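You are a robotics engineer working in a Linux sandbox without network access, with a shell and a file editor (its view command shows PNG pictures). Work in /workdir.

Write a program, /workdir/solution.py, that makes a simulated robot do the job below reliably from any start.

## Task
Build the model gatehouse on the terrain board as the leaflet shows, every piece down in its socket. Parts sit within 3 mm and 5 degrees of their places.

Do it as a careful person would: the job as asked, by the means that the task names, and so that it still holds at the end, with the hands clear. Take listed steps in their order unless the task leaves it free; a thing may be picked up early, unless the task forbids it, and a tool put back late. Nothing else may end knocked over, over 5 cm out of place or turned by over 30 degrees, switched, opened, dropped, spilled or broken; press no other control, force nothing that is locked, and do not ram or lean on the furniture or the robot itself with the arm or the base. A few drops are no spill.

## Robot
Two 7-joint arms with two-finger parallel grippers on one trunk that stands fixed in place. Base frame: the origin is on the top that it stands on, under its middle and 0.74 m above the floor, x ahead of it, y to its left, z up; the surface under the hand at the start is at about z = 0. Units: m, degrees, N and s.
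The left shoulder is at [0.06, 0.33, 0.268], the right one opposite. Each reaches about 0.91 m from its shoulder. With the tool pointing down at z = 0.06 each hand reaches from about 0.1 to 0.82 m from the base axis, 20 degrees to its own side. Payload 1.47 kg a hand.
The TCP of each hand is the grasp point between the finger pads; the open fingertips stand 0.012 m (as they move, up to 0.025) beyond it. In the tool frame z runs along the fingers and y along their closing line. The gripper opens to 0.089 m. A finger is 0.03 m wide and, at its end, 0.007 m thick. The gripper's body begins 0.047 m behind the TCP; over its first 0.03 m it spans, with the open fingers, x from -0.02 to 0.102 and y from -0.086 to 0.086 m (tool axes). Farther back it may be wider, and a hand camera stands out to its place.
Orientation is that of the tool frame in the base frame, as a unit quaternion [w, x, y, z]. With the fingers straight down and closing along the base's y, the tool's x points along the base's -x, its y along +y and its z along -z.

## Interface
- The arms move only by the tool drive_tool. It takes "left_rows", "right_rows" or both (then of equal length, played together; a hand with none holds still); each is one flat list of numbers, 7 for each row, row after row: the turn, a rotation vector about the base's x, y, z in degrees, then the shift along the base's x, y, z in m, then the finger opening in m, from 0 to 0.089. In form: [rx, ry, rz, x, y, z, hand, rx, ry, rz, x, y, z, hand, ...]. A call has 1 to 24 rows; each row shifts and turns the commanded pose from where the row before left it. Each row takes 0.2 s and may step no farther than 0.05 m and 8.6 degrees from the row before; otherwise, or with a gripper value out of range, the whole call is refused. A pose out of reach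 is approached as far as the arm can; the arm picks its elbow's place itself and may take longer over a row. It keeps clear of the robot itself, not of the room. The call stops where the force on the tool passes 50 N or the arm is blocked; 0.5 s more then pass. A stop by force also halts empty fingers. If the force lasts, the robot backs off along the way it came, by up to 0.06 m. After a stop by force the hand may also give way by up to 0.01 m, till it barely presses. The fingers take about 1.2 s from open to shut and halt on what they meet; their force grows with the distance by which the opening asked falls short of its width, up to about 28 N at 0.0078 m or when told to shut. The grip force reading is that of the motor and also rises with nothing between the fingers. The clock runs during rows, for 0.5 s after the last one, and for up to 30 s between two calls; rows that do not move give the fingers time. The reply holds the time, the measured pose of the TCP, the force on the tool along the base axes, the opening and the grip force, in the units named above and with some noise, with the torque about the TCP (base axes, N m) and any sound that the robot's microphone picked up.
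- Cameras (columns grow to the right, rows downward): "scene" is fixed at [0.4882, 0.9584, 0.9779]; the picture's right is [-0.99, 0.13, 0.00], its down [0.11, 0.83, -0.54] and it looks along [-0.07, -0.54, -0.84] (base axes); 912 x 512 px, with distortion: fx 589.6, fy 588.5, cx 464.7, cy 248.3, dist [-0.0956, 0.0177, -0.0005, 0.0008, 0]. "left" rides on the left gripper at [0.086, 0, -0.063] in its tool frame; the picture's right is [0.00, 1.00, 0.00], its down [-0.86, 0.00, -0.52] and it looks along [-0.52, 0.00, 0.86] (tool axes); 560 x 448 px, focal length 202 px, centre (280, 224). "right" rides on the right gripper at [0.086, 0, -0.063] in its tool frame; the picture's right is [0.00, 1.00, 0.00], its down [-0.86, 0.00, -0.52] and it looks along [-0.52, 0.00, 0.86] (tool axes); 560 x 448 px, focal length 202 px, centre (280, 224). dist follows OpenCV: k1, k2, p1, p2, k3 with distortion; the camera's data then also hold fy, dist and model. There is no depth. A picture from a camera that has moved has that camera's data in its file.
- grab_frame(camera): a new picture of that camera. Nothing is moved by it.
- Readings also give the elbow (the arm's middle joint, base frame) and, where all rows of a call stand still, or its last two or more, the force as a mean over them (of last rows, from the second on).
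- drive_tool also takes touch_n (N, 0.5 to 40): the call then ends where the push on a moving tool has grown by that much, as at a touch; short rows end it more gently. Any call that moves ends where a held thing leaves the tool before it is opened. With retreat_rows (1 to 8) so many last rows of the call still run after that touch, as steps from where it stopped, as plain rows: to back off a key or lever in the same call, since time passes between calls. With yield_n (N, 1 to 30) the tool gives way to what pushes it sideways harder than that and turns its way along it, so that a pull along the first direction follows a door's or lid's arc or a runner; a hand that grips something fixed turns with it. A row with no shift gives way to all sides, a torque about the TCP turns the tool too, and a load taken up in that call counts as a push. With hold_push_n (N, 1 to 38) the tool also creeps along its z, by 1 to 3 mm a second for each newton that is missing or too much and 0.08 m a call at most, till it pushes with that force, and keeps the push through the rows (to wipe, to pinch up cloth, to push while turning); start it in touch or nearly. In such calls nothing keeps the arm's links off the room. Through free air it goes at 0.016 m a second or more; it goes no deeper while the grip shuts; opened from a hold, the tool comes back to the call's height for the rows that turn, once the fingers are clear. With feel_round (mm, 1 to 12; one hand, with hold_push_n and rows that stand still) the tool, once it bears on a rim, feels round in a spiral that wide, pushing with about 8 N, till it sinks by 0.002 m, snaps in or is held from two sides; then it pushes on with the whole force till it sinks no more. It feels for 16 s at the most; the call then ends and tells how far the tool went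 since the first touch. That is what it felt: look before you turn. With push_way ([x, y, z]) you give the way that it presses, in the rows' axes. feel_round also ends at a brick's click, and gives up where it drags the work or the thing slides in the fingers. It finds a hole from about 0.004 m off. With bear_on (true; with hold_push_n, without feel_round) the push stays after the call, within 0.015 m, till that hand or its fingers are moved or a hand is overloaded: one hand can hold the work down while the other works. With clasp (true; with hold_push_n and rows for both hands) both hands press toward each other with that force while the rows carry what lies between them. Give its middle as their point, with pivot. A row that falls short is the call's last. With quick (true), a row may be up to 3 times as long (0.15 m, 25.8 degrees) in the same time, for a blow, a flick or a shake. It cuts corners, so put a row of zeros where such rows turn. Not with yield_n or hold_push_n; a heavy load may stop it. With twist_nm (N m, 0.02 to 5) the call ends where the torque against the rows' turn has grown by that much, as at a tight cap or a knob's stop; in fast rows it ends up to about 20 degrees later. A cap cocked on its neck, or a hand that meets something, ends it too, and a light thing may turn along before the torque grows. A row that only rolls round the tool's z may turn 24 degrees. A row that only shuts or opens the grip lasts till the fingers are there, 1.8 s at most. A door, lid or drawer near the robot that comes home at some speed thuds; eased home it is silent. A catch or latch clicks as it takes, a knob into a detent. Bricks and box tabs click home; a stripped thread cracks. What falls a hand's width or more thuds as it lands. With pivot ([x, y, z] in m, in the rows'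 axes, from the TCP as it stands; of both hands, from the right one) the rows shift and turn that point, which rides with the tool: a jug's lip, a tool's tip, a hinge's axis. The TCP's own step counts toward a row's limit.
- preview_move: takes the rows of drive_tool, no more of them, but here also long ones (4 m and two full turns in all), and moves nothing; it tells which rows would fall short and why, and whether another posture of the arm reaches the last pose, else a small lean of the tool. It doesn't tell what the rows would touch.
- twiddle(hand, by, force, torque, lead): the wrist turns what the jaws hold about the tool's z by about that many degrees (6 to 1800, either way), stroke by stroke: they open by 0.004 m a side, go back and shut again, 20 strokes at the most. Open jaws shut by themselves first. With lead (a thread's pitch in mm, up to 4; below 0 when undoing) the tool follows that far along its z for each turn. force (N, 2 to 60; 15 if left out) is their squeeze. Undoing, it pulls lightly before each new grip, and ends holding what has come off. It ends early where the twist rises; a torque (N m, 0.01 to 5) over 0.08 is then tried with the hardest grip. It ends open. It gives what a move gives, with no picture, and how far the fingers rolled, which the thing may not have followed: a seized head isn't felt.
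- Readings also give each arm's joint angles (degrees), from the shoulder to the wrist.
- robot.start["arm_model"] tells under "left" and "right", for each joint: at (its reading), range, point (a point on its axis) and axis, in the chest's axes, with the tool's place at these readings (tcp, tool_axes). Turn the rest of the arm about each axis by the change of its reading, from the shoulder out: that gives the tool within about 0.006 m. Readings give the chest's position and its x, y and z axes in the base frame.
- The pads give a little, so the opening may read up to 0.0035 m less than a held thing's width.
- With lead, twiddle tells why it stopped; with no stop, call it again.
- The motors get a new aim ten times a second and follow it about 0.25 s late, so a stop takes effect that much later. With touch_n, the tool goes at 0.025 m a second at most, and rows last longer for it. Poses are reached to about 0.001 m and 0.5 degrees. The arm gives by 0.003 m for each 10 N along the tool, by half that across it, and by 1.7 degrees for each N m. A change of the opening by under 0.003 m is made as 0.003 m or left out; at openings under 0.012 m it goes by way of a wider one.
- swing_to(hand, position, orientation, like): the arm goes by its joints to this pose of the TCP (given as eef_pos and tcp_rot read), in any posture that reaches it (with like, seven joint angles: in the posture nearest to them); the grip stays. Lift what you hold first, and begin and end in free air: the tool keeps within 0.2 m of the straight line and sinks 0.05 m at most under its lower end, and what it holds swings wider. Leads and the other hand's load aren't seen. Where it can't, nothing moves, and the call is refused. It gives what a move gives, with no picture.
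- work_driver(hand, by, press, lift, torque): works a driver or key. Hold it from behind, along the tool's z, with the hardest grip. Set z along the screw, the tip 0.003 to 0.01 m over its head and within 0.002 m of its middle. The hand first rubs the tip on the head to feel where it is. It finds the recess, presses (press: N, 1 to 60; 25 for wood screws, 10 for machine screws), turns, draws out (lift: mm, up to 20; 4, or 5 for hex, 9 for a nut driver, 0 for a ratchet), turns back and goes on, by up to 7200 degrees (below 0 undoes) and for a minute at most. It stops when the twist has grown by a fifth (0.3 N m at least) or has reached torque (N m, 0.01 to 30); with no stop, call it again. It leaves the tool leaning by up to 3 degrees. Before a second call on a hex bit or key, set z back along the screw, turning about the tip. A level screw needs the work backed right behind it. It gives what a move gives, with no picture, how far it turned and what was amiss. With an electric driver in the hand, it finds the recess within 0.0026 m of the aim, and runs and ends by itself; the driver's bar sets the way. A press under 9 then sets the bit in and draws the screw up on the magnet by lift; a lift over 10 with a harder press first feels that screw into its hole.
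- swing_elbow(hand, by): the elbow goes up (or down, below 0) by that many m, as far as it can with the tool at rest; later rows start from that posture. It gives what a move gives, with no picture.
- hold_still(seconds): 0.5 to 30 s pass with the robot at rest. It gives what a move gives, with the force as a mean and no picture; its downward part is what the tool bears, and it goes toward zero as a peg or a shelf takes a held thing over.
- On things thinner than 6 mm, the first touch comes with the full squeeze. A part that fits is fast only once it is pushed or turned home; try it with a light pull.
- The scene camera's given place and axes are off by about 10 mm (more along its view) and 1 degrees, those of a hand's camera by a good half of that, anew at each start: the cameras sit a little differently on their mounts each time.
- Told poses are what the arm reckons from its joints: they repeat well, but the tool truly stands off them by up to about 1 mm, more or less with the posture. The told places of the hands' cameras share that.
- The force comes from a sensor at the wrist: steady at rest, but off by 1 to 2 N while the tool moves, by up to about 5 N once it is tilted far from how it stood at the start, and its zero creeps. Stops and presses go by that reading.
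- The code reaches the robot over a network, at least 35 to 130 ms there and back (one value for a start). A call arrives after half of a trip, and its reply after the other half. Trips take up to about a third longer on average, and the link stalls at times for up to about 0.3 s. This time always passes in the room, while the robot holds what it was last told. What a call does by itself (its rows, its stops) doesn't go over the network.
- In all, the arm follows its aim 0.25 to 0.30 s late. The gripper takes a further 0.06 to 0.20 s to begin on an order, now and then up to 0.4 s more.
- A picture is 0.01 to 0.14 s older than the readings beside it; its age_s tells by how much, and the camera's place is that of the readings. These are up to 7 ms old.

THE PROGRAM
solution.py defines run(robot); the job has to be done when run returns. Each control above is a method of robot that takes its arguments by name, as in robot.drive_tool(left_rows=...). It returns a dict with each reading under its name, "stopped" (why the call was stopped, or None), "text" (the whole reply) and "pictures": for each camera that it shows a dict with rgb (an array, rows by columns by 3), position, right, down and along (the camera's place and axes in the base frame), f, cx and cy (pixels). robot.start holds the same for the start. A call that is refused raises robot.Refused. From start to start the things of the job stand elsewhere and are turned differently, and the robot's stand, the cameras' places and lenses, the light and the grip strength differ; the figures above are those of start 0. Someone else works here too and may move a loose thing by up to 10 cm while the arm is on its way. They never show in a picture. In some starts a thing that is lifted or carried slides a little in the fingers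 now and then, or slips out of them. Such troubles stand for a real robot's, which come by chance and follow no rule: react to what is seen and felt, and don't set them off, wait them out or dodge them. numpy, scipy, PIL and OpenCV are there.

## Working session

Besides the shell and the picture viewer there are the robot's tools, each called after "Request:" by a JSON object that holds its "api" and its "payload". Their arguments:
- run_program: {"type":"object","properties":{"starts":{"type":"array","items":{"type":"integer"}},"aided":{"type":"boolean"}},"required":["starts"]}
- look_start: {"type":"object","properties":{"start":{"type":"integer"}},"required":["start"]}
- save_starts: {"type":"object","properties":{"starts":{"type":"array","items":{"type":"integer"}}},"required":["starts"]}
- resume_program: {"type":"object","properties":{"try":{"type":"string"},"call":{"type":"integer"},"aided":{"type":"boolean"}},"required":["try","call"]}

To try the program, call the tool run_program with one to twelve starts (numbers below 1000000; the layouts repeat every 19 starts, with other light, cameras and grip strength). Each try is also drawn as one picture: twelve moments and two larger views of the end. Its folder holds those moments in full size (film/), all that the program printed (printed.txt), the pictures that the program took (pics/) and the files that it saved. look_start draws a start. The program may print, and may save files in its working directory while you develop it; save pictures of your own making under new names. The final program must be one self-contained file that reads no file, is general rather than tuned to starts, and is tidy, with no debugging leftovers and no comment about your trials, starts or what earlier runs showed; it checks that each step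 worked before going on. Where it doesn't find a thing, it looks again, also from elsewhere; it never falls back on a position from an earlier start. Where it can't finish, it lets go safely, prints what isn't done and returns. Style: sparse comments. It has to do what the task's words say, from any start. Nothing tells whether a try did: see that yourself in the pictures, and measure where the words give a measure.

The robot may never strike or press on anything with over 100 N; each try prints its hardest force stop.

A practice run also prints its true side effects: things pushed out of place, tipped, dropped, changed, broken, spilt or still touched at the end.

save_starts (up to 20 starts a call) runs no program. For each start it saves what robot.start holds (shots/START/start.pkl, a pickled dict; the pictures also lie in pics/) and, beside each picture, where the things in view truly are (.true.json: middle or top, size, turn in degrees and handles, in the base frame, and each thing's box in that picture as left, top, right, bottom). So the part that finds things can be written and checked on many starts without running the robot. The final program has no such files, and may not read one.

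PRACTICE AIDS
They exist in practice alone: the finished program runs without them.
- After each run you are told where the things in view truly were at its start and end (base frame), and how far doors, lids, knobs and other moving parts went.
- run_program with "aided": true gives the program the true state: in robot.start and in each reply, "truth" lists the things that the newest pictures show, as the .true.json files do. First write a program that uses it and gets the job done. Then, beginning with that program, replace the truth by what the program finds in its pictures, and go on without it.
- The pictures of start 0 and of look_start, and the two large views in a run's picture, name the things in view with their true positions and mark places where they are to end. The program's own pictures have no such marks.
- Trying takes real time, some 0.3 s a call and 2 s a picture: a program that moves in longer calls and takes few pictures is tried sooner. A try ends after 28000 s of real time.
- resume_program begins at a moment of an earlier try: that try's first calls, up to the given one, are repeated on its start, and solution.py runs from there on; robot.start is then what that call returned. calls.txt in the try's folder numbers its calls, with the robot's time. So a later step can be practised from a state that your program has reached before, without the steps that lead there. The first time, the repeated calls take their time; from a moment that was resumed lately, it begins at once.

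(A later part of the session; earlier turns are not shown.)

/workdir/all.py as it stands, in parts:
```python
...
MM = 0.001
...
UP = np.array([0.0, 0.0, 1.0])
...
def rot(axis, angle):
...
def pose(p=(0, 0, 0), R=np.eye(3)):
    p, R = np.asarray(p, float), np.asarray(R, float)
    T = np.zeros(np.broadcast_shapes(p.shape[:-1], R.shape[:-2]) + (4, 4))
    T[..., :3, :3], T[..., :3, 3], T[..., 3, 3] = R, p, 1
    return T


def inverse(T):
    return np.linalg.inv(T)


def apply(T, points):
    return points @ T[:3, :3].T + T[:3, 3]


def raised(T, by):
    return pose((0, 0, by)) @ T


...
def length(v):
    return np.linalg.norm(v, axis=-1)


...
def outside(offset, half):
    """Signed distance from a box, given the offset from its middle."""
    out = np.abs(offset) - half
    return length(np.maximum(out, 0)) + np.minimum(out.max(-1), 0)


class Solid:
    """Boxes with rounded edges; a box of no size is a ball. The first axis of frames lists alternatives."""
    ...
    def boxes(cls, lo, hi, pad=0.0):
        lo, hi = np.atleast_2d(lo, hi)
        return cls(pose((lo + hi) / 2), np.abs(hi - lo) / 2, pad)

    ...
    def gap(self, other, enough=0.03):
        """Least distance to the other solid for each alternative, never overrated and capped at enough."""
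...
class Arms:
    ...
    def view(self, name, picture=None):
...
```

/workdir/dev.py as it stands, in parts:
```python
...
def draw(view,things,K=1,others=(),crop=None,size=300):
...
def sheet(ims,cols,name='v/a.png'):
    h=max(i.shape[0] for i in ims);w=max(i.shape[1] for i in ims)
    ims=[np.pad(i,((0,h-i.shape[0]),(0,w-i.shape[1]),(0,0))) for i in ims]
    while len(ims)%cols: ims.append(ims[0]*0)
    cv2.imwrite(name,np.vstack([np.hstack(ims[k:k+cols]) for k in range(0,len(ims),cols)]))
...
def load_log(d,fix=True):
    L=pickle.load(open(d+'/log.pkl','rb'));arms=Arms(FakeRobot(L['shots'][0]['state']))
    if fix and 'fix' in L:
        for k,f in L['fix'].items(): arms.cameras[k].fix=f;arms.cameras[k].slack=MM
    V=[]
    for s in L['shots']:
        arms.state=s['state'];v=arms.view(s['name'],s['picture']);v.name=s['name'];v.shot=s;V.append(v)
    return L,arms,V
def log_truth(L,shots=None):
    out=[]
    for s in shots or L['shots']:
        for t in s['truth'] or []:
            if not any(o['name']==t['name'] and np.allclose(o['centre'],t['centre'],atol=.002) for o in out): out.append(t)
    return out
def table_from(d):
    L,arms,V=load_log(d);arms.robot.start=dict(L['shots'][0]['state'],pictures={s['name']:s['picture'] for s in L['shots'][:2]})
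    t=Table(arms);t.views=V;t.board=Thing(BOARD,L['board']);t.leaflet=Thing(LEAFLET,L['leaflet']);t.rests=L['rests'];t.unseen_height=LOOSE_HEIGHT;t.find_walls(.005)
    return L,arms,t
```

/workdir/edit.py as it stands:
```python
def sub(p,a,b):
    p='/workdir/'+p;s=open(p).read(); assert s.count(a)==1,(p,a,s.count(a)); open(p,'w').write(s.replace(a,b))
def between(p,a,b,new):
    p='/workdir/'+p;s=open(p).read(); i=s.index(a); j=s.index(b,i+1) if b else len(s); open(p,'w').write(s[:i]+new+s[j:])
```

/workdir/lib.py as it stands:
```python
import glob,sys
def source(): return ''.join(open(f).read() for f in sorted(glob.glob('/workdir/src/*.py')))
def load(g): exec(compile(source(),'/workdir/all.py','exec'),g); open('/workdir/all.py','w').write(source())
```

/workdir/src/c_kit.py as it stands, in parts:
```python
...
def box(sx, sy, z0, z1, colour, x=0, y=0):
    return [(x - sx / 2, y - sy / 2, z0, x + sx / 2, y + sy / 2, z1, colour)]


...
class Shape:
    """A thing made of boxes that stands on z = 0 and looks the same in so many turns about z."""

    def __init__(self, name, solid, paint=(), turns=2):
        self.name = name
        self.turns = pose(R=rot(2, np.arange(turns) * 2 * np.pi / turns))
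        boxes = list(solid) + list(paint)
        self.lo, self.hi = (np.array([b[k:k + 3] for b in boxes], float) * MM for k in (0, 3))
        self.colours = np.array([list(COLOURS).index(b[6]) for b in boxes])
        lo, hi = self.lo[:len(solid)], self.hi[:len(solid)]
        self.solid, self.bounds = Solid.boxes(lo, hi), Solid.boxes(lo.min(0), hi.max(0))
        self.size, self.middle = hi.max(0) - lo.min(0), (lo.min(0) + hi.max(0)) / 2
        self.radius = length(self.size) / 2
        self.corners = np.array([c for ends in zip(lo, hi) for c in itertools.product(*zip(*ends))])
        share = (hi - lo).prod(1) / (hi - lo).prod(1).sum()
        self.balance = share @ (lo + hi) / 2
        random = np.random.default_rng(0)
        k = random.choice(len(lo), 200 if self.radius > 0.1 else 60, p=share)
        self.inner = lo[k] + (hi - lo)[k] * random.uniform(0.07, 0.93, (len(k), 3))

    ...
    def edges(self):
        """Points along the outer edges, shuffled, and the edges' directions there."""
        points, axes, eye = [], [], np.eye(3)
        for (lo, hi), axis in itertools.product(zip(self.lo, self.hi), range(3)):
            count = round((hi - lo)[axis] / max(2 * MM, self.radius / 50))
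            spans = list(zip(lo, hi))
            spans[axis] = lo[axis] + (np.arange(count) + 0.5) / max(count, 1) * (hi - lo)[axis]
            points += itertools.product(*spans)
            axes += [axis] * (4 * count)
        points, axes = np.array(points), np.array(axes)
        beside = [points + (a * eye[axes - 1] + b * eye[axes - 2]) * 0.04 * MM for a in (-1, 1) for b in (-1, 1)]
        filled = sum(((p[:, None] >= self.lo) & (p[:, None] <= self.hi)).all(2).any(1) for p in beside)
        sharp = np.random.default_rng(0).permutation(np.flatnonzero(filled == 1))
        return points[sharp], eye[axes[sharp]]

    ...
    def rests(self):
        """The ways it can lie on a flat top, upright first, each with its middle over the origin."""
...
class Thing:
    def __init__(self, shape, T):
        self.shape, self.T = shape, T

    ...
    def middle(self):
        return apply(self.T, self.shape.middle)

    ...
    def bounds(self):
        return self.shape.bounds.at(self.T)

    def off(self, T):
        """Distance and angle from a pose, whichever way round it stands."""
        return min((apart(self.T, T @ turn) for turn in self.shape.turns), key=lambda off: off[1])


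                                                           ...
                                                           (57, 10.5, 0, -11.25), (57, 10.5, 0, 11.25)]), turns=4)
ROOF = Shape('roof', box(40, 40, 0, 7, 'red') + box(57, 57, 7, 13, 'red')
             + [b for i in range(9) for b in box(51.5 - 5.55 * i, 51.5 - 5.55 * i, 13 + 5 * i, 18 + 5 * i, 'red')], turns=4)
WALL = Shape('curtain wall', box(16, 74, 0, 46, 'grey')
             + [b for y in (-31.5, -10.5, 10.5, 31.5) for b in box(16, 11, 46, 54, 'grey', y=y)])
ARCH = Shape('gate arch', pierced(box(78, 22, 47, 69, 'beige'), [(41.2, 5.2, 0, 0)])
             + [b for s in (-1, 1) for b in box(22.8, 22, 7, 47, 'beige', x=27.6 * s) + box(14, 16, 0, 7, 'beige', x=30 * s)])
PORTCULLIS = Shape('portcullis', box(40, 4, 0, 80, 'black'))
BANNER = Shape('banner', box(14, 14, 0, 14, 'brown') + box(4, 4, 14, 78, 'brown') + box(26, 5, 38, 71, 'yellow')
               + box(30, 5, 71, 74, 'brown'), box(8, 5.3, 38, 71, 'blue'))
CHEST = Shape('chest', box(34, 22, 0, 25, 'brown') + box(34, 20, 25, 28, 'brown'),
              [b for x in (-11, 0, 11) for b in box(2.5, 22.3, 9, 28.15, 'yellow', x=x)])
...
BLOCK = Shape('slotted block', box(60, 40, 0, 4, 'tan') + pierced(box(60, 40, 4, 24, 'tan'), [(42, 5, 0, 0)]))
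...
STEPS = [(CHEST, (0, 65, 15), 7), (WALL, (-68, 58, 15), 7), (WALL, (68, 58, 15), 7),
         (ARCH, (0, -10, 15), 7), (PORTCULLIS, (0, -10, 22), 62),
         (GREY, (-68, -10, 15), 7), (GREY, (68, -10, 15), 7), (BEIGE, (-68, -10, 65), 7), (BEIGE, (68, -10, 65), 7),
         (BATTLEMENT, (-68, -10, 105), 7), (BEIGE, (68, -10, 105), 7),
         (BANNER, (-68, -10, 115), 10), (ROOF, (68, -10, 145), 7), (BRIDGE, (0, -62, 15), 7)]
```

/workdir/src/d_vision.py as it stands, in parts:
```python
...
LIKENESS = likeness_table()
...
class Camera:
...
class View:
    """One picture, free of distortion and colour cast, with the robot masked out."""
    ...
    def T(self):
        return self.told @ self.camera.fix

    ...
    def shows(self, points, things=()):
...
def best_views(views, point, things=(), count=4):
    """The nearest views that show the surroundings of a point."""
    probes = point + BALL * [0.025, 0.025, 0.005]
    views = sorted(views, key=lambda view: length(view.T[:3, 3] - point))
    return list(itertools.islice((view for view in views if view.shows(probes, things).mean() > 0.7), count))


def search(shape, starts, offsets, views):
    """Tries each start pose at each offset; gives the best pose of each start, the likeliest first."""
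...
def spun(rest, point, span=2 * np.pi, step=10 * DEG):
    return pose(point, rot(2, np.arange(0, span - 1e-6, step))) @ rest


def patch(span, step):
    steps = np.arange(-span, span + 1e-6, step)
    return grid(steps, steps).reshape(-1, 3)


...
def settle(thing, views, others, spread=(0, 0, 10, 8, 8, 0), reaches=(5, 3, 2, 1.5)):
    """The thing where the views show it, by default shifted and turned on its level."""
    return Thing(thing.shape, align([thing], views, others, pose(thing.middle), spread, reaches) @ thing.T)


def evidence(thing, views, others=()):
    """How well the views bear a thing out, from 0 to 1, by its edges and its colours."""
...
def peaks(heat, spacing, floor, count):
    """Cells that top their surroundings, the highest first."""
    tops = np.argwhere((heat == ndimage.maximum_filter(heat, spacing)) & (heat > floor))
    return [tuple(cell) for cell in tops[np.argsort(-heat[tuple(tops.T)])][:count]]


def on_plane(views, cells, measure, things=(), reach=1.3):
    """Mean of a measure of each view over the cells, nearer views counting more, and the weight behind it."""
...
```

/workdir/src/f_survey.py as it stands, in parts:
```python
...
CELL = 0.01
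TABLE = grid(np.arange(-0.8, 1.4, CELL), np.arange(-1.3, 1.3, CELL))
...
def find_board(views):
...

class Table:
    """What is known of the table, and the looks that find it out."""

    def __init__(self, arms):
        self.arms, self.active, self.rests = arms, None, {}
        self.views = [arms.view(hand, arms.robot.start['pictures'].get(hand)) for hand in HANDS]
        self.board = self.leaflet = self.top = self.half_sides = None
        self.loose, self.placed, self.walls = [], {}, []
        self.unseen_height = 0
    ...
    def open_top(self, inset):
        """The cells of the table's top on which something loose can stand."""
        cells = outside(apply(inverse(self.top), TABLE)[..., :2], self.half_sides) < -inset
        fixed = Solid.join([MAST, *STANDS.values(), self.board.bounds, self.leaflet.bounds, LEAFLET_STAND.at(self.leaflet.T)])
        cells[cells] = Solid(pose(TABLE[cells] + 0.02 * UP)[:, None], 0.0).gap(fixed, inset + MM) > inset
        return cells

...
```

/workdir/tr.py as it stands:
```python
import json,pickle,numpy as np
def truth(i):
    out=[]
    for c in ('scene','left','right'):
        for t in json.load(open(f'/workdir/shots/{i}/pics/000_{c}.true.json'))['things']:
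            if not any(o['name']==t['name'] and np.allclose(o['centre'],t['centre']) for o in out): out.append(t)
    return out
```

View /workdir/v/a.png

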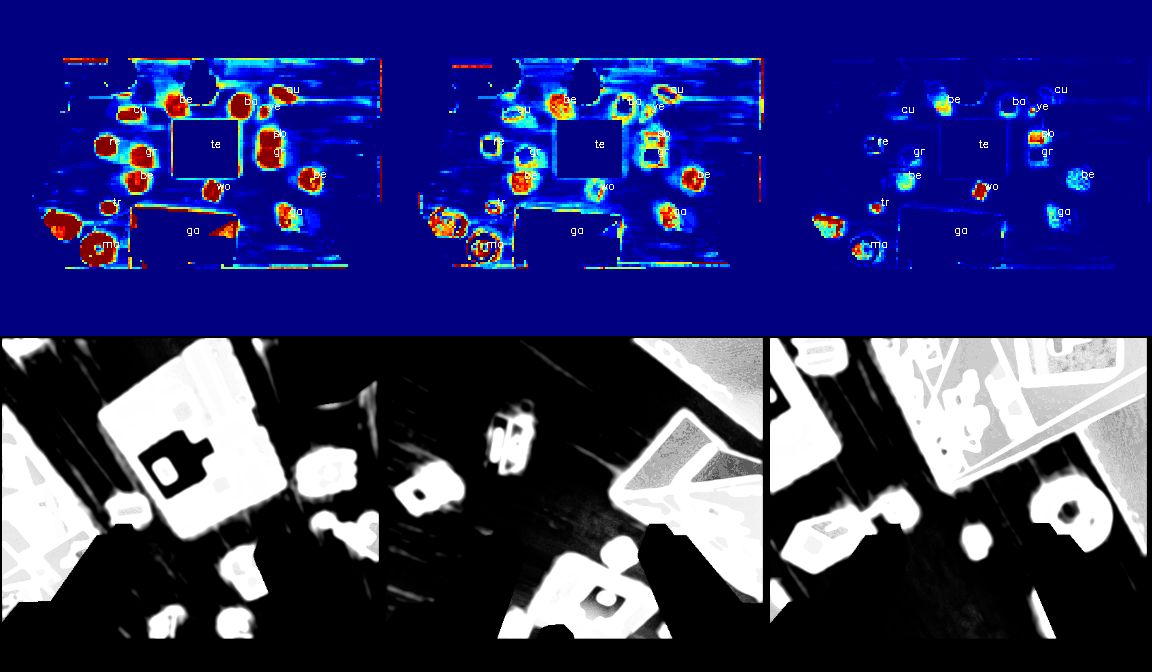

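```bash
cd /workdir && python3 - <<'E'
from edit import *
sub('src/c_kit.py',"""        lo, hi = self.lo[:len(solid)], self.hi[:len(solid)]
""","""        self.body_colours = np.unique(self.colours[:len(solid)])
        lo, hi = self.lo[:len(solid)], self.hi[:len(solid)]
""")
sub('src/f_survey.py','class Table:','''def merit(thing, views, others):
    edge, colour = evidence(thing, views, others)
    return edge * np.sqrt(colour)


def guesses(shape, views, cells, things, rests, count):
    """Where on these cells a thing of this shape may stand, each with its merit."""
    level = TABLE[cells] + min(shape.size[2] / 2, 0.02) * UP
    heat = np.zeros(cells.shape)
    heat[cells] = on_plane(views, level, lambda view: view.clutter * LIKENESS[shape.body_colours].max(0)[view.codes],
                           things, reach=0.6)[0]
    heat = ndimage.gaussian_filter(heat, shape.size[:2].min() / CELL / 4)
    for cell in peaks(heat, 5, 0.12, count):
        near = best_views(views, TABLE[cell] + 0.02 * UP, things, 3)
        if near:
            starts = np.vstack([spun(rest, TABLE[cell], 2 * np.pi / (len(shape.turns) if rest[2, 2] > 0.99 else 1))
                                for rest in rests])
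            fits = [settle(Thing(shape, T), near, things) for _, T in search(shape, starts, patch(0.027, 0.003), near)[:2]]
            yield max(((merit(fit, near, things), fit) for fit in fits), key=lambda guess: guess[0])


def sort_out(wanted, views, cells, things):
    """The upright things of the wanted shapes that the views show, the clearest first."""
    options = [guess for shape in dict.fromkeys(wanted)
               for guess in guesses(shape, views, cells, things, shape.rests[:1], 5 + 2 * wanted.count(shape))]
    found = []
    for worth, thing in sorted(options, key=lambda guess: -guess[0]):
        spare = sum(other.shape is thing.shape for other in found) < wanted.count(thing.shape)
        if worth > 0.36 and spare and all(thing.bounds.gap(other.bounds) > -2 * MM for other in found):
            found.append(thing)
    return found


class Table:''')
E
cat > t15.py <<'E'
from dev import *
import sys
W=[s for s,_,_ in STEPS if s is not PORTCULLIS]+[BLOCK]
for d in sys.argv[1:]:
    L,arms,t=table_from(d);V=t.views;tr=[x for x in map(thing_of,log_truth(L)) if x and x.shape in W]
    m=t.open_top(.015)&(length(TABLE-t.board.middle)<.55);t0=time.time();print(d,find_board(V[:8]).off(t.board.T)[0].round(3))
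    for s in dict.fromkeys(W):
        G=list(guesses(s,V,m,t.things(),s.rests[:1],5+2*W.count(s)));good=[];bad=[]
        for w,g in G:
            o=min((g.off(x.T) for x in tr if x.shape is s),key=lambda o:o[0])
            if o[0]<.006 and o[1]<.15: good.append(f'{w:.2f}({o[0]*1000:.1f},{o[1]*57:.1f})')
            else: bad.append((round(float(w),2),min(tr,key=lambda x:length(x.middle-g.middle)).shape.name[:5]))
        if len(good)<W.count(s) or min(float(g[:4]) for g in good)<max(bad+[(.3,)])[0]+.15: print('  ',s.name,W.count(s),good,max(bad+[(0,)]))
    print('   t',round(time.time()-t0))
E
python3 t15.py runs/008_start* runs/007_start8
```

```text
runs/008_start0 0.0
   t 15
runs/008_start1 0.001
   chest 1 ['0.50(1.5,0.3)'] (0.36, 'slott')
   t 14
runs/008_start10 0.0
   t 14
runs/008_start11 0.001
   t 14
runs/008_start2 0.002
   chest 1 ['0.50(3.6,0.7)'] (0.39, 'slott')
   curtain wall 2 ['0.71(1.1,1.6)'] (0.43, 'bridg')
   bridge 1 ['0.44(1.1,4.4)'] (0.33, 'slott')
   t 15
runs/008_start3 0.001
   chest 1 [] (0.43, 'slott')
   gate arch 1 [] (0.35, 'beige')
   t 14
runs/008_start4 0.001
   gate arch 1 [] (0.32, 'beige')
   t 15
runs/008_start5 0.001
   gate arch 1 [] (0.42, 'gate ')
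   t 14
runs/008_start7 0.0
   gate arch 1 [] (0.42, 'beige')
   banner 1 [] (0.44, 'slott')
   t 14
runs/008_start9 0.001
   t 15
runs/007_start8 0.001
   gate arch 1 [] (0.34, 'beige')
   banner 1 [] (0.34, 'slott')
   roof 1 ['0.43(1.9,0.6)'] (0,)
   t 14
```

```bash
cd /workdir && cat > t16.py <<'E'
from dev import *
out=[]
for d,s in [('008_start2',WALL),('008_start3',CHEST),('008_start3',ARCH),('008_start4',ARCH),('008_start5',ARCH),('008_start7',ARCH),('008_start7',BANNER),('007_start8',ARCH),('007_start8',BANNER)]:
    L,arms,t=table_from('runs/'+d);V=t.views;tr=[x for x in map(thing_of,log_truth(L)) if x and x.shape is s]
    m=t.open_top(.015)&(length(TABLE-t.board.middle)<.55)
    G=list(guesses(s,V,m,t.things(),s.rests[:1],7))
    for x in tr:
        w,g=min(G,key=lambda g:length(g[1].middle-x.middle));o=g.off(x.T)
        if o[0]<.006 and o[1]<.15: continue
        near=best_views(V,x.middle,t.things(),3)
        print(d,s.name,x.middle.round(2),round(w,2),np.round(o,3),'true merit',round(merit(settle(x,near,()),near,()),2) if near else None,[length(v.T[:3,3]-x.middle).round(2) for v in near])
        out+=[draw(v,[g] if o[0]<.06 else [x],crop=x,size=150) for v in near[:2]]
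sheet(out,8)
E
python3 t16.py
```

```text
008_start2 curtain wall [0.17 0.03 0.03] 0.27 [0.19  1.382] true merit 0.53 [np.float64(0.25), np.float64(0.25), np.float64(0.46)]
008_start3 chest [ 0.   -0.13  0.01] 0.31 [0.192 0.514] true merit 0.47 [np.float64(0.28), np.float64(0.37), np.float64(0.54)]
008_start3 gate arch [0.51 0.3  0.03] 0.33 [0.233 1.108] true merit 0.7 [np.float64(0.29), np.float64(0.31), np.float64(0.32)]
008_start4 gate arch [0.48 0.41 0.03] 0.28 [0.149 1.02 ] true merit 0.74 [np.float64(0.31), np.float64(0.32), np.float64(0.33)]
008_start5 gate arch [0.32 0.75 0.03] 0.42 [0.007 0.003] true merit 0.58 [np.float64(0.25), np.float64(0.27), np.float64(0.47)]
008_start7 gate arch [ 0.02 -0.18  0.03] 0.42 [0.445 1.212] true merit 0.71 [np.float64(0.38), np.float64(0.58), np.float64(0.6)]
008_start7 banner [ 0.22 -0.21  0.04] 0.44 [0.133 0.138] true merit 0.63 [np.float64(0.29), np.float64(0.46), np.float64(0.5)]
007_start8 gate arch [0.11 0.08 0.03] 0.33 [0.372 0.542] true merit 0.65 [np.float64(0.25), np.float64(0.29), np.float64(0.29)]
007_start8 banner [0.3  0.4  0.04] 0.28 [0.192 1.142] true merit 0.67 [np.float64(0.27), np.float64(0.29), np.float64(0.3)]
```

```bash
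cd /workdir && python3 - <<'E'
from edit import *
sub('src/f_survey.py','''    level = TABLE[cells] + min(shape.size[2] / 2, 0.02) * UP
    heat = np.zeros(cells.shape)
''','''    level = TABLE[cells] + 1.45 * min(apply(rest, shape.middle)[2] for rest in rests) * UP
    heat = np.zeros(cells.shape)
''')
between('src/f_survey.py','def sort_out(','class Table:','''def sort_out(wanted, views, cells, things):
    """The upright things of the wanted shapes that the views show."""
    wanted, found = list(wanted), []
    for floor in (0.55, 0.45, 0.4):
        for thing in found:
            cells = cells & (outside(apply(inverse(thing.T), TABLE)[..., :2], thing.shape.size[:2] / 2) > 0.008)
        options = [guess for shape in dict.fromkeys(wanted)
                   for guess in guesses(shape, views, cells, things + found, shape.rests[:1], 3 + 2 * wanted.count(shape))]
        for worth, thing in sorted(options, key=lambda guess: -guess[0]):
            if worth > floor and thing.shape in wanted and all(thing.bounds.gap(other.bounds) > -2 * MM for other in found):
                wanted.remove(thing.shape)
                found.append(thing)
    return found


''')
E
cat > t15.py <<'E'
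from dev import *
import sys
W=[s for s,_,_ in STEPS if s is not PORTCULLIS]+[BLOCK]
for d in sys.argv[1:]:
    L,arms,t=table_from(d);V=t.views;tr=[x for x in map(thing_of,log_truth(L)) if x and x.shape in W]
    m=t.open_top(.015)&(length(TABLE-t.board.middle)<.55);t0=time.time()
    F=sort_out(W,V,m,t.things());msg=[];worst=np.zeros(2)
    for g in F:
        o=min((g.off(x.T) for x in tr if x.shape is g.shape),key=lambda o:o[0]);oth=[x for x in F if x is not g]
        w=merit(g,best_views(V,g.middle,t.things(),3),oth)
        if o[0]>.003 or o[1]>.06 or w<.5: msg.append(f'{g.shape.name} {w:.2f}({o[0]*1000:.1f},{o[1]*57:.1f})')
    print(d,len(F),len(tr),msg,[x.shape.name for x in tr if min(length(x.middle-g.middle) for g in F)>.02],round(time.time()-t0))
E
python3 t15.py runs/008_start* runs/007_start8
```

```text
runs/008_start0 14 14 [] [] 12
runs/008_start1 14 14 ['chest 0.48(1.2,1.2)', 'roof 0.45(2.6,2.0)'] [] 14
runs/008_start10 14 14 ['roof 0.47(3.5,7.2)'] [] 15
runs/008_start11 14 14 ['roof 0.48(4.1,6.2)'] [] 16
runs/008_start2 14 14 ['banner 0.46(1.4,1.8)', 'chest 0.50(3.6,0.7)', 'gate arch 0.50(1.4,0.1)', 'roof 0.48(4.1,0.7)', 'bridge 0.44(1.1,4.4)'] [] 24
runs/008_start3 14 14 ['roof 0.53(3.9,0.5)', 'gate arch 0.33(258.7,24.8)'] ['gate arch'] 18
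runs/008_start4 14 14 ['roof 0.50(3.7,1.6)'] [] 14
runs/008_start5 14 14 ['roof 0.54(3.4,0.9)'] [] 14
runs/008_start7 14 14 ['roof 0.57(4.4,0.2)'] [] 13
runs/008_start9 14 14 ['roof 0.53(3.5,0.5)'] [] 15
runs/007_start8 14 14 ['roof 0.44(1.4,0.3)'] [] 18
```

```bash
cd /workdir && cat > t16.py <<'E'
from dev import *
out=[]
L,arms,t=table_from('runs/008_start3');V=t.views;x=[x for x in map(thing_of,log_truth(L)) if x and x.shape is ARCH][0]
m=t.open_top(.015)&(length(TABLE-t.board.middle)<.55);c=np.round((x.middle-TABLE[0,0])/CELL).astype(int);print(m[c[0]-4:c[0]+5,c[1]-4:c[1]+5].astype(int))
out+=[draw(v,[],crop=x,size=300) for v in best_views(V,x.middle,t.things(),2)]
S=[]
import glob
for d in sorted(glob.glob('runs/008_start*')):
    L,arms,V=load_log(d);x=[x for x in map(thing_of,log_truth(L)) if x and x.shape is ROOF][0]
    S+=[(length(v.T[:3,3]-x.middle),v,x) for v in V if v.shows(apply(x.T,ROOF.inner)).all()]
S.sort(key=lambda s:s[0]);print([round(s[0],2) for s in S[:8]])
out+=[draw(v,[x] if k%2 else [],crop=x,size=300) for _,v,x in S[:3] for k in (0,1)]
sheet(out,4)
E
python3 t16.py
```

```text
[[1 1 1 1 1 1 1 1 1]
 [1 1 1 1 1 1 1 1 1]
 [1 1 1 1 1 1 1 1 1]
 [1 1 1 1 1 1 1 1 1]
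 [1 1 1 1 1 1 1 1 1]
 [1 1 1 1 1 1 1 1 1]
 [1 1 1 1 1 1 1 1 1]
 [1 1 1 1 1 1 1 1 1]
 [1 1 1 1 1 1 1 1 1]]
[np.float64(0.24), np.float64(0.25), np.float64(0.26), np.float64(0.27), np.float64(0.29), np.float64(0.29), np.float64(0.3), np.float64(0.3)]
```

View /workdir/v/a.png

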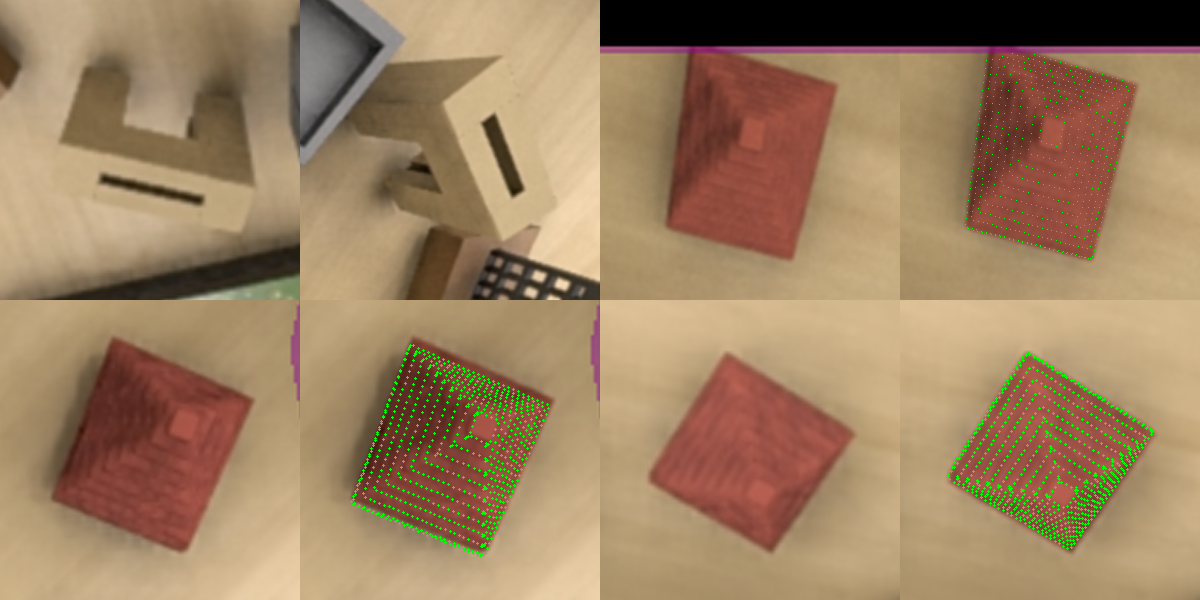

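```bash
cd /workdir && python3 - <<'E'
import pickle,numpy as np
for f in ('runs/004_start8/shots.pkl','runs/005_start8/shots.pkl'):
    S=pickle.load(open(f,'rb'));print(f,type(S),len(S))
    s=S[0] if isinstance(S,list) else S;print({k:type(v).__name__ for k,v in s.items()} if isinstance(s,dict) else [type(x) for x in s])
print(pickle.load(open('cal8.pkl','rb')))
E
cat cu2.py | head -30
```

```text
runs/004_start8/shots.pkl <class 'list'> 66
{'position': 'ndarray', 'right': 'ndarray', 'down': 'ndarray', 'along': 'ndarray', 'f': 'float', 'cx': 'float', 'cy': 'float', 'age_s': 'float', 'rgb': 'ndarray', 'tag': 'str', 'cam': 'str', 'read': 'dict'}
runs/005_start8/shots.pkl <class 'list'> 67
{'position': 'ndarray', 'right': 'ndarray', 'down': 'ndarray', 'along': 'ndarray', 'f': 'float', 'cx': 'float', 'cy': 'float', 'age_s': 'float', 'rgb': 'ndarray', 'tag': 'str', 'cam': 'str', 'read': 'dict'}
{'right': (array([ 3.25815589e-02,  1.80592325e-01,  9.19327339e-02,  6.57998732e+00,
        7.11941787e+00, -1.05193356e+01, -1.27135316e-02,  7.61782052e-04]), np.float64(0.02182607088228471)), 'left': (array([-8.07281310e-02, -2.73684239e-01, -3.90170255e-01,  1.59027055e+00,
        1.16262881e+00,  4.04336032e+00,  2.97480987e-01,  4.75236965e-04]), np.float64(0.022041157571467605))}
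from ba import *
from kin import *
from base import quat
cal=pickle.load(open('cal8.pkl','rb'))
S=pickle.load(open('runs/005_start8/shots.pkl','rb'))
out=[]
for s in S:
    if not s['tag'].startswith('side') or s['tag'].endswith('270'): continue
    C=cam(s,cal[s['cam']][0]); u,v=np.meshgrid(np.linspace(-.045,.045,360),np.linspace(0.01,-.08,360))
    uv=proj(C,np.stack([.4+u,u*0,.33+v],-1)).astype(np.float32)
    im=cv2.remap(s['rgb'],uv[...,0],uv[...,1],cv2.INTER_LANCZOS4)[...,::-1].copy(); cv2.putText(im,s['tag'],(3,350),0,.5,(0,0,255)); out.append(im)
print(len(out))
out+=[out[0]*0]*(-len(out)%5)
im=np.vstack([np.hstack(out[k:k+5]) for k in range(0,len(out),5)])
cv2.imwrite('v/a.png',(255*(im/255.)**.7).astype(np.uint8))
```

```bash
cd /workdir && cat > t17.py <<'E'
from dev import *
cal=pickle.load(open('cal8.pkl','rb'))
S=pickle.load(open('runs/005_start8/shots.pkl','rb'));print([s['tag'] for s in S]);print(S[0]['read'].keys())
out=[]
for s in S:
    if s['tag'].startswith(('hand','held','in')) : out.append(cv2.resize(s['rgb'][120:,100:460,::-1],None,fx=.8,fy=.8))
print(len(out))
if out: sheet(out[:12],4)
E
python3 t17.py; sed -n 1,30p ba.py
```

```text
['open0.089', 'open0.075', 'open0.060', 'open0.045', 'open0.030', 'open0.015', 'open0.000', 'gripper0_0.089', 'gripper90_0.089', 'gripper180_0.089', 'gripper270_0.089', 'gripper0_0.052', 'gripper90_0.052', 'gripper180_0.052', 'gripper270_0.052', 'gripper0_0.016', 'gripper90_0.016', 'gripper180_0.016', 'gripper270_0.016', 'pregrey', 'gripgrey', 'heldgrey', 'sidegrey180', 'sidegrey90', 'sidegrey270', 'prebeige', 'gripbeige', 'heldbeige', 'sidebeige180', 'sidebeige90', 'sidebeige270', 'preroof', 'griproof', 'heldroof', 'sideroof180', 'sideroof90', 'sideroof270', 'prewall', 'gripwall', 'heldwall', 'sidewall180', 'sidewall90',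 'sidewall270', 'prechest', 'gripchest', 'heldchest', 'sidechest180', 'sidechest90', 'sidechest270', 'prearch', 'griparch', 'heldarch', 'sidearch180', 'sidearch90', 'sidearch270', 'prebatt', 'gripbatt', 'heldbatt', 'sidebatt180', 'sidebatt90', 'sidebatt270', 'prebanner', 'gripbanner', 'heldbanner', 'sidebanner180', 'sidebanner90', 'sidebanner270']
dict_keys(['stopped', 'text', 'taken', 'truth'])
8
import pickle,cv2,numpy as np,sys
from scipy.optimize import least_squares
from scipy.spatial.transform import Rotation as Rot
S=pickle.load(open('runs/004_start8/shots.pkl','rb'))
def cam(s,c=np.zeros(8)):
    R=np.array([s['right'],s['down'],s['along']]).T; u,_,v=np.linalg.svd(R);R=u@v
    return np.array(s['position'])+R@c[3:6]/1000,R@Rot.from_rotvec(c[:3],degrees=True).as_matrix(),s['f']*(1+c[6]/100),c[7]
def proj(C,P):
    q=(P-C[0])@C[1]; x=q[...,:2]/q[...,2:]; x=x*(1+C[3]*(x**2).sum(-1,keepdims=True))
    return x*C[2]+[279.5,223.5]
m=np.ones((448,560),np.uint8)*255
m[:100]=0; cv2.fillPoly(m,[np.array([[0,0],[0,40],[130,125],[190,200],[225,200],[220,140],[190,80]]),np.array([[560,0],[560,50],[450,130],[390,200],[355,200],[358,140],[390,80]])],0)
m=m[::-1,::-1].copy()
def grid(z,K=2.,W=280,H=240):
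    u,v=np.meshgrid((np.arange(int(W*K))+.5)/K-W/2,(np.arange(int(H*K))+.5)/K-H/2)
    return np.stack([0.315-v/1000,0.05-u/1000,u*0+z],-1)
def rect(s,c,G):
    uv=proj(cam(s,c),G).astype(np.float32)
    return cv2.remap(s['rgb'],uv[...,0],uv[...,1],cv2.INTER_CUBIC),cv2.remap(m,uv[...,0],uv[...,1],cv2.INTER_NEAREST),uv
if __name__=='__main__':
  res={}
  for h in ('right','left'):
    V=[s for s in S if s['tag']=='board' and s['cam']==h]
    c=np.zeros(8);z=0.018
    for it in range(3):
        G=grid(z); Rr=[rect(s,c,G) for s in V]
        def hp(i): g=i.astype(np.float32).mean(-1); g=np.log(g+10); return g-cv2.GaussianBlur(g,(0,0),8)
        H=[hp(r[0]) for r in Rr]; ref=0
        mk=cv2.erode(Rr[ref][1],np.ones((25,25)));mk[:45]=0;mk[-45:]=0;mk[:,:45]=0;mk[:,-45:]=0
        rgb=Rr[ref][0].astype(int); gr=((rgb[...,1]>rgb[...,0])&(rgb[...,1]>rgb[...,2]+15)).astype(np.float32); mk[cv2.blur(gr,(25,25))<.8]=0
```

View /workdir/v/a.png

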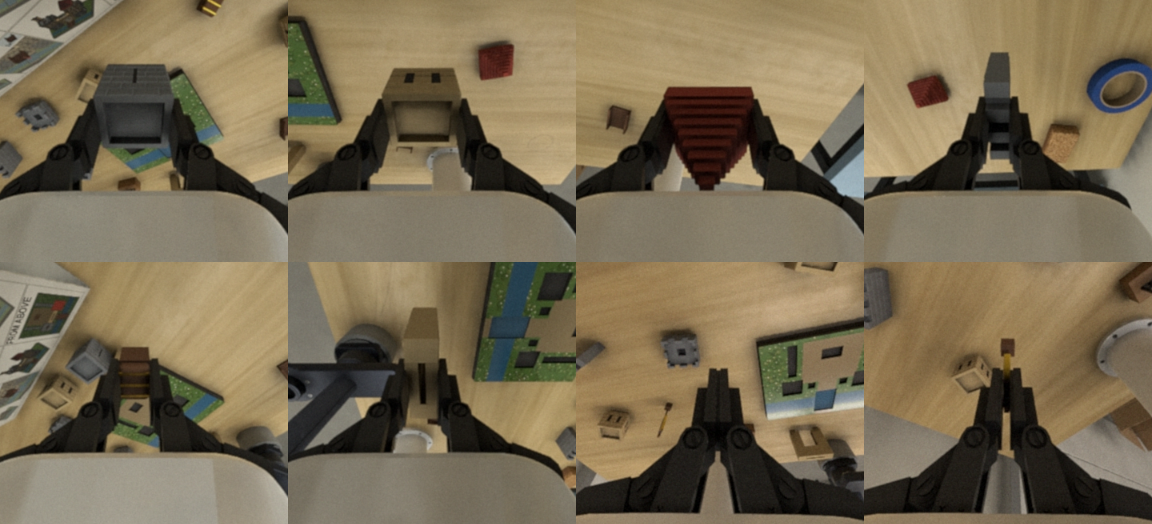

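```bash
cd /workdir && cat > t17.py <<'E'
from dev import *
cal=pickle.load(open('cal8.pkl','rb'))
def old_view(s):
    c=Camera();x=cal[s['cam']][0];c.fix=pose(x[3:6]*MM,Rotation.from_rotvec(x[:3],degrees=True).as_matrix())
    return View(s,c,Solid.boxes(np.array([9,9,9.]),np.array([9.1,9.1,9.1])))
S={s['tag']:s for s in pickle.load(open('runs/005_start8/shots.pkl','rb'))}
if __name__=='__main__':
  out=[]
  for tag,shape,z in (('sideroof180',ROOF,-.012),('sidechest180',CHEST,-.02),('sidebanner180',BANNER,-.06),('sidearch180',ARCH,-.055)):
    v=old_view(S[tag]);T=pose((.4,0,.33+z),rot(2,0 if shape is not WALL else np.pi/2))
    T=search(shape,[raised(T,dz) for dz in np.arange(-.02,.02,.002)],patch(.01,.002),[v])[0][1]
    t=settle(Thing(shape,T),[v],(),(2,2,2,3,1,3));print(tag,evidence(t,[v]),t.T[:3,3])
    out+=[draw(v,[],crop=t,size=290),draw(v,[t],crop=t,size=290)]
  sheet(out,4)
E
python3 t17.py
```

```text
sideroof180 (np.float64(0.6274603867966931), np.float64(0.6858762299472635)) [ 0.40022453 -0.00398335  0.30775961]
sidechest180 (np.float64(0.6083874177089903), np.float64(0.5817946742248276)) [0.39996865 0.00105751 0.29259173]
sidebanner180 (np.float64(0.55542119219666), np.float64(0.5147816243470978)) [ 0.39597754 -0.00184288  0.25210486]
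sidearch180 (np.float64(0.6486072454863335), np.float64(0.8707548009852568)) [ 0.39963957 -0.00058489  0.25900643]
```

View /workdir/v/a.png

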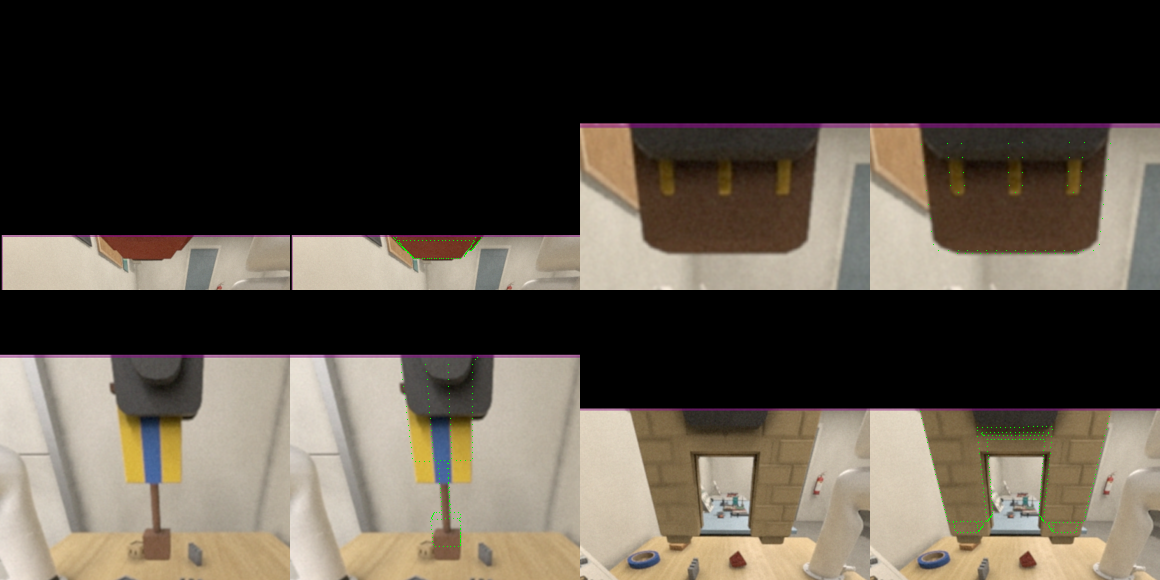

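```bash
cd /workdir && python3 - <<'E'
from edit import *
sub('src/c_kit.py','''    def __init__(self, name, solid, paint=(), turns=2):
        self.name = name
''','''    def __init__(self, name, solid, paint=(), turns=2, faint=()):
        self.name, self.faint = name, len(faint)
        solid = [*faint, *solid]
''')
sub('src/c_kit.py','''itertools.product(zip(self.lo, self.hi), range(3))''','''itertools.product(zip(self.lo[self.faint:], self.hi[self.faint:]), range(3))''')
between('src/c_kit.py','ROOF = Shape','WALL = Shape','''ROOF = Shape('roof', box(40, 40, 0, 7, 'red') + box(57, 57, 7, 13, 'red') + box(7, 7, 53, 58, 'red'), turns=4,
             faint=[b for i in range(8) for b in box(51.5 - 5.55 * i, 51.5 - 5.55 * i, 13 + 5 * i, 18 + 5 * i, 'red')])
''')
between('src/f_survey.py','    level = TABLE[cells]','    heat = ndimage.gaussian','''    height = 2 * min(apply(rest, shape.middle)[2] for rest in rests)
    levels = TABLE[cells] + np.outer([0.2, 0.5, 0.8], height * UP)[:, None]
    heat = np.zeros(cells.shape)
    heat[cells] = on_plane(views, levels, lambda view: view.clutter * LIKENESS[shape.body_colours].max(0)[view.codes],
                           things, reach=0.6)[0].mean(0)
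''')
E
python3 t15.py runs/008_start* runs/007_start8
```

```text
runs/008_start0 14 14 [] [] 14
runs/008_start1 14 14 ['chest 0.48(1.3,1.1)'] [] 17
runs/008_start10 14 14 ['gate arch 0.44(22.8,0.1)'] ['gate arch'] 18
runs/008_start11 14 14 [] [] 16
runs/008_start2 14 14 ['gate arch 0.49(1.9,0.0)', 'banner 0.46(1.4,1.8)', 'chest 0.50(3.6,0.7)', 'bridge 0.44(1.1,4.4)'] [] 26
runs/008_start3 14 14 [] [] 18
runs/008_start4 14 14 [] [] 17
runs/008_start5 14 14 [] [] 15
runs/008_start7 14 14 ['gate arch 0.00(755.6,21.2)', 'roof 0.49(3.1,0.3)'] ['gate arch'] 17
runs/008_start9 14 14 ['roof 0.46(0.7,0.1)'] [] 16
runs/007_start8 14 14 [] [] 19
```

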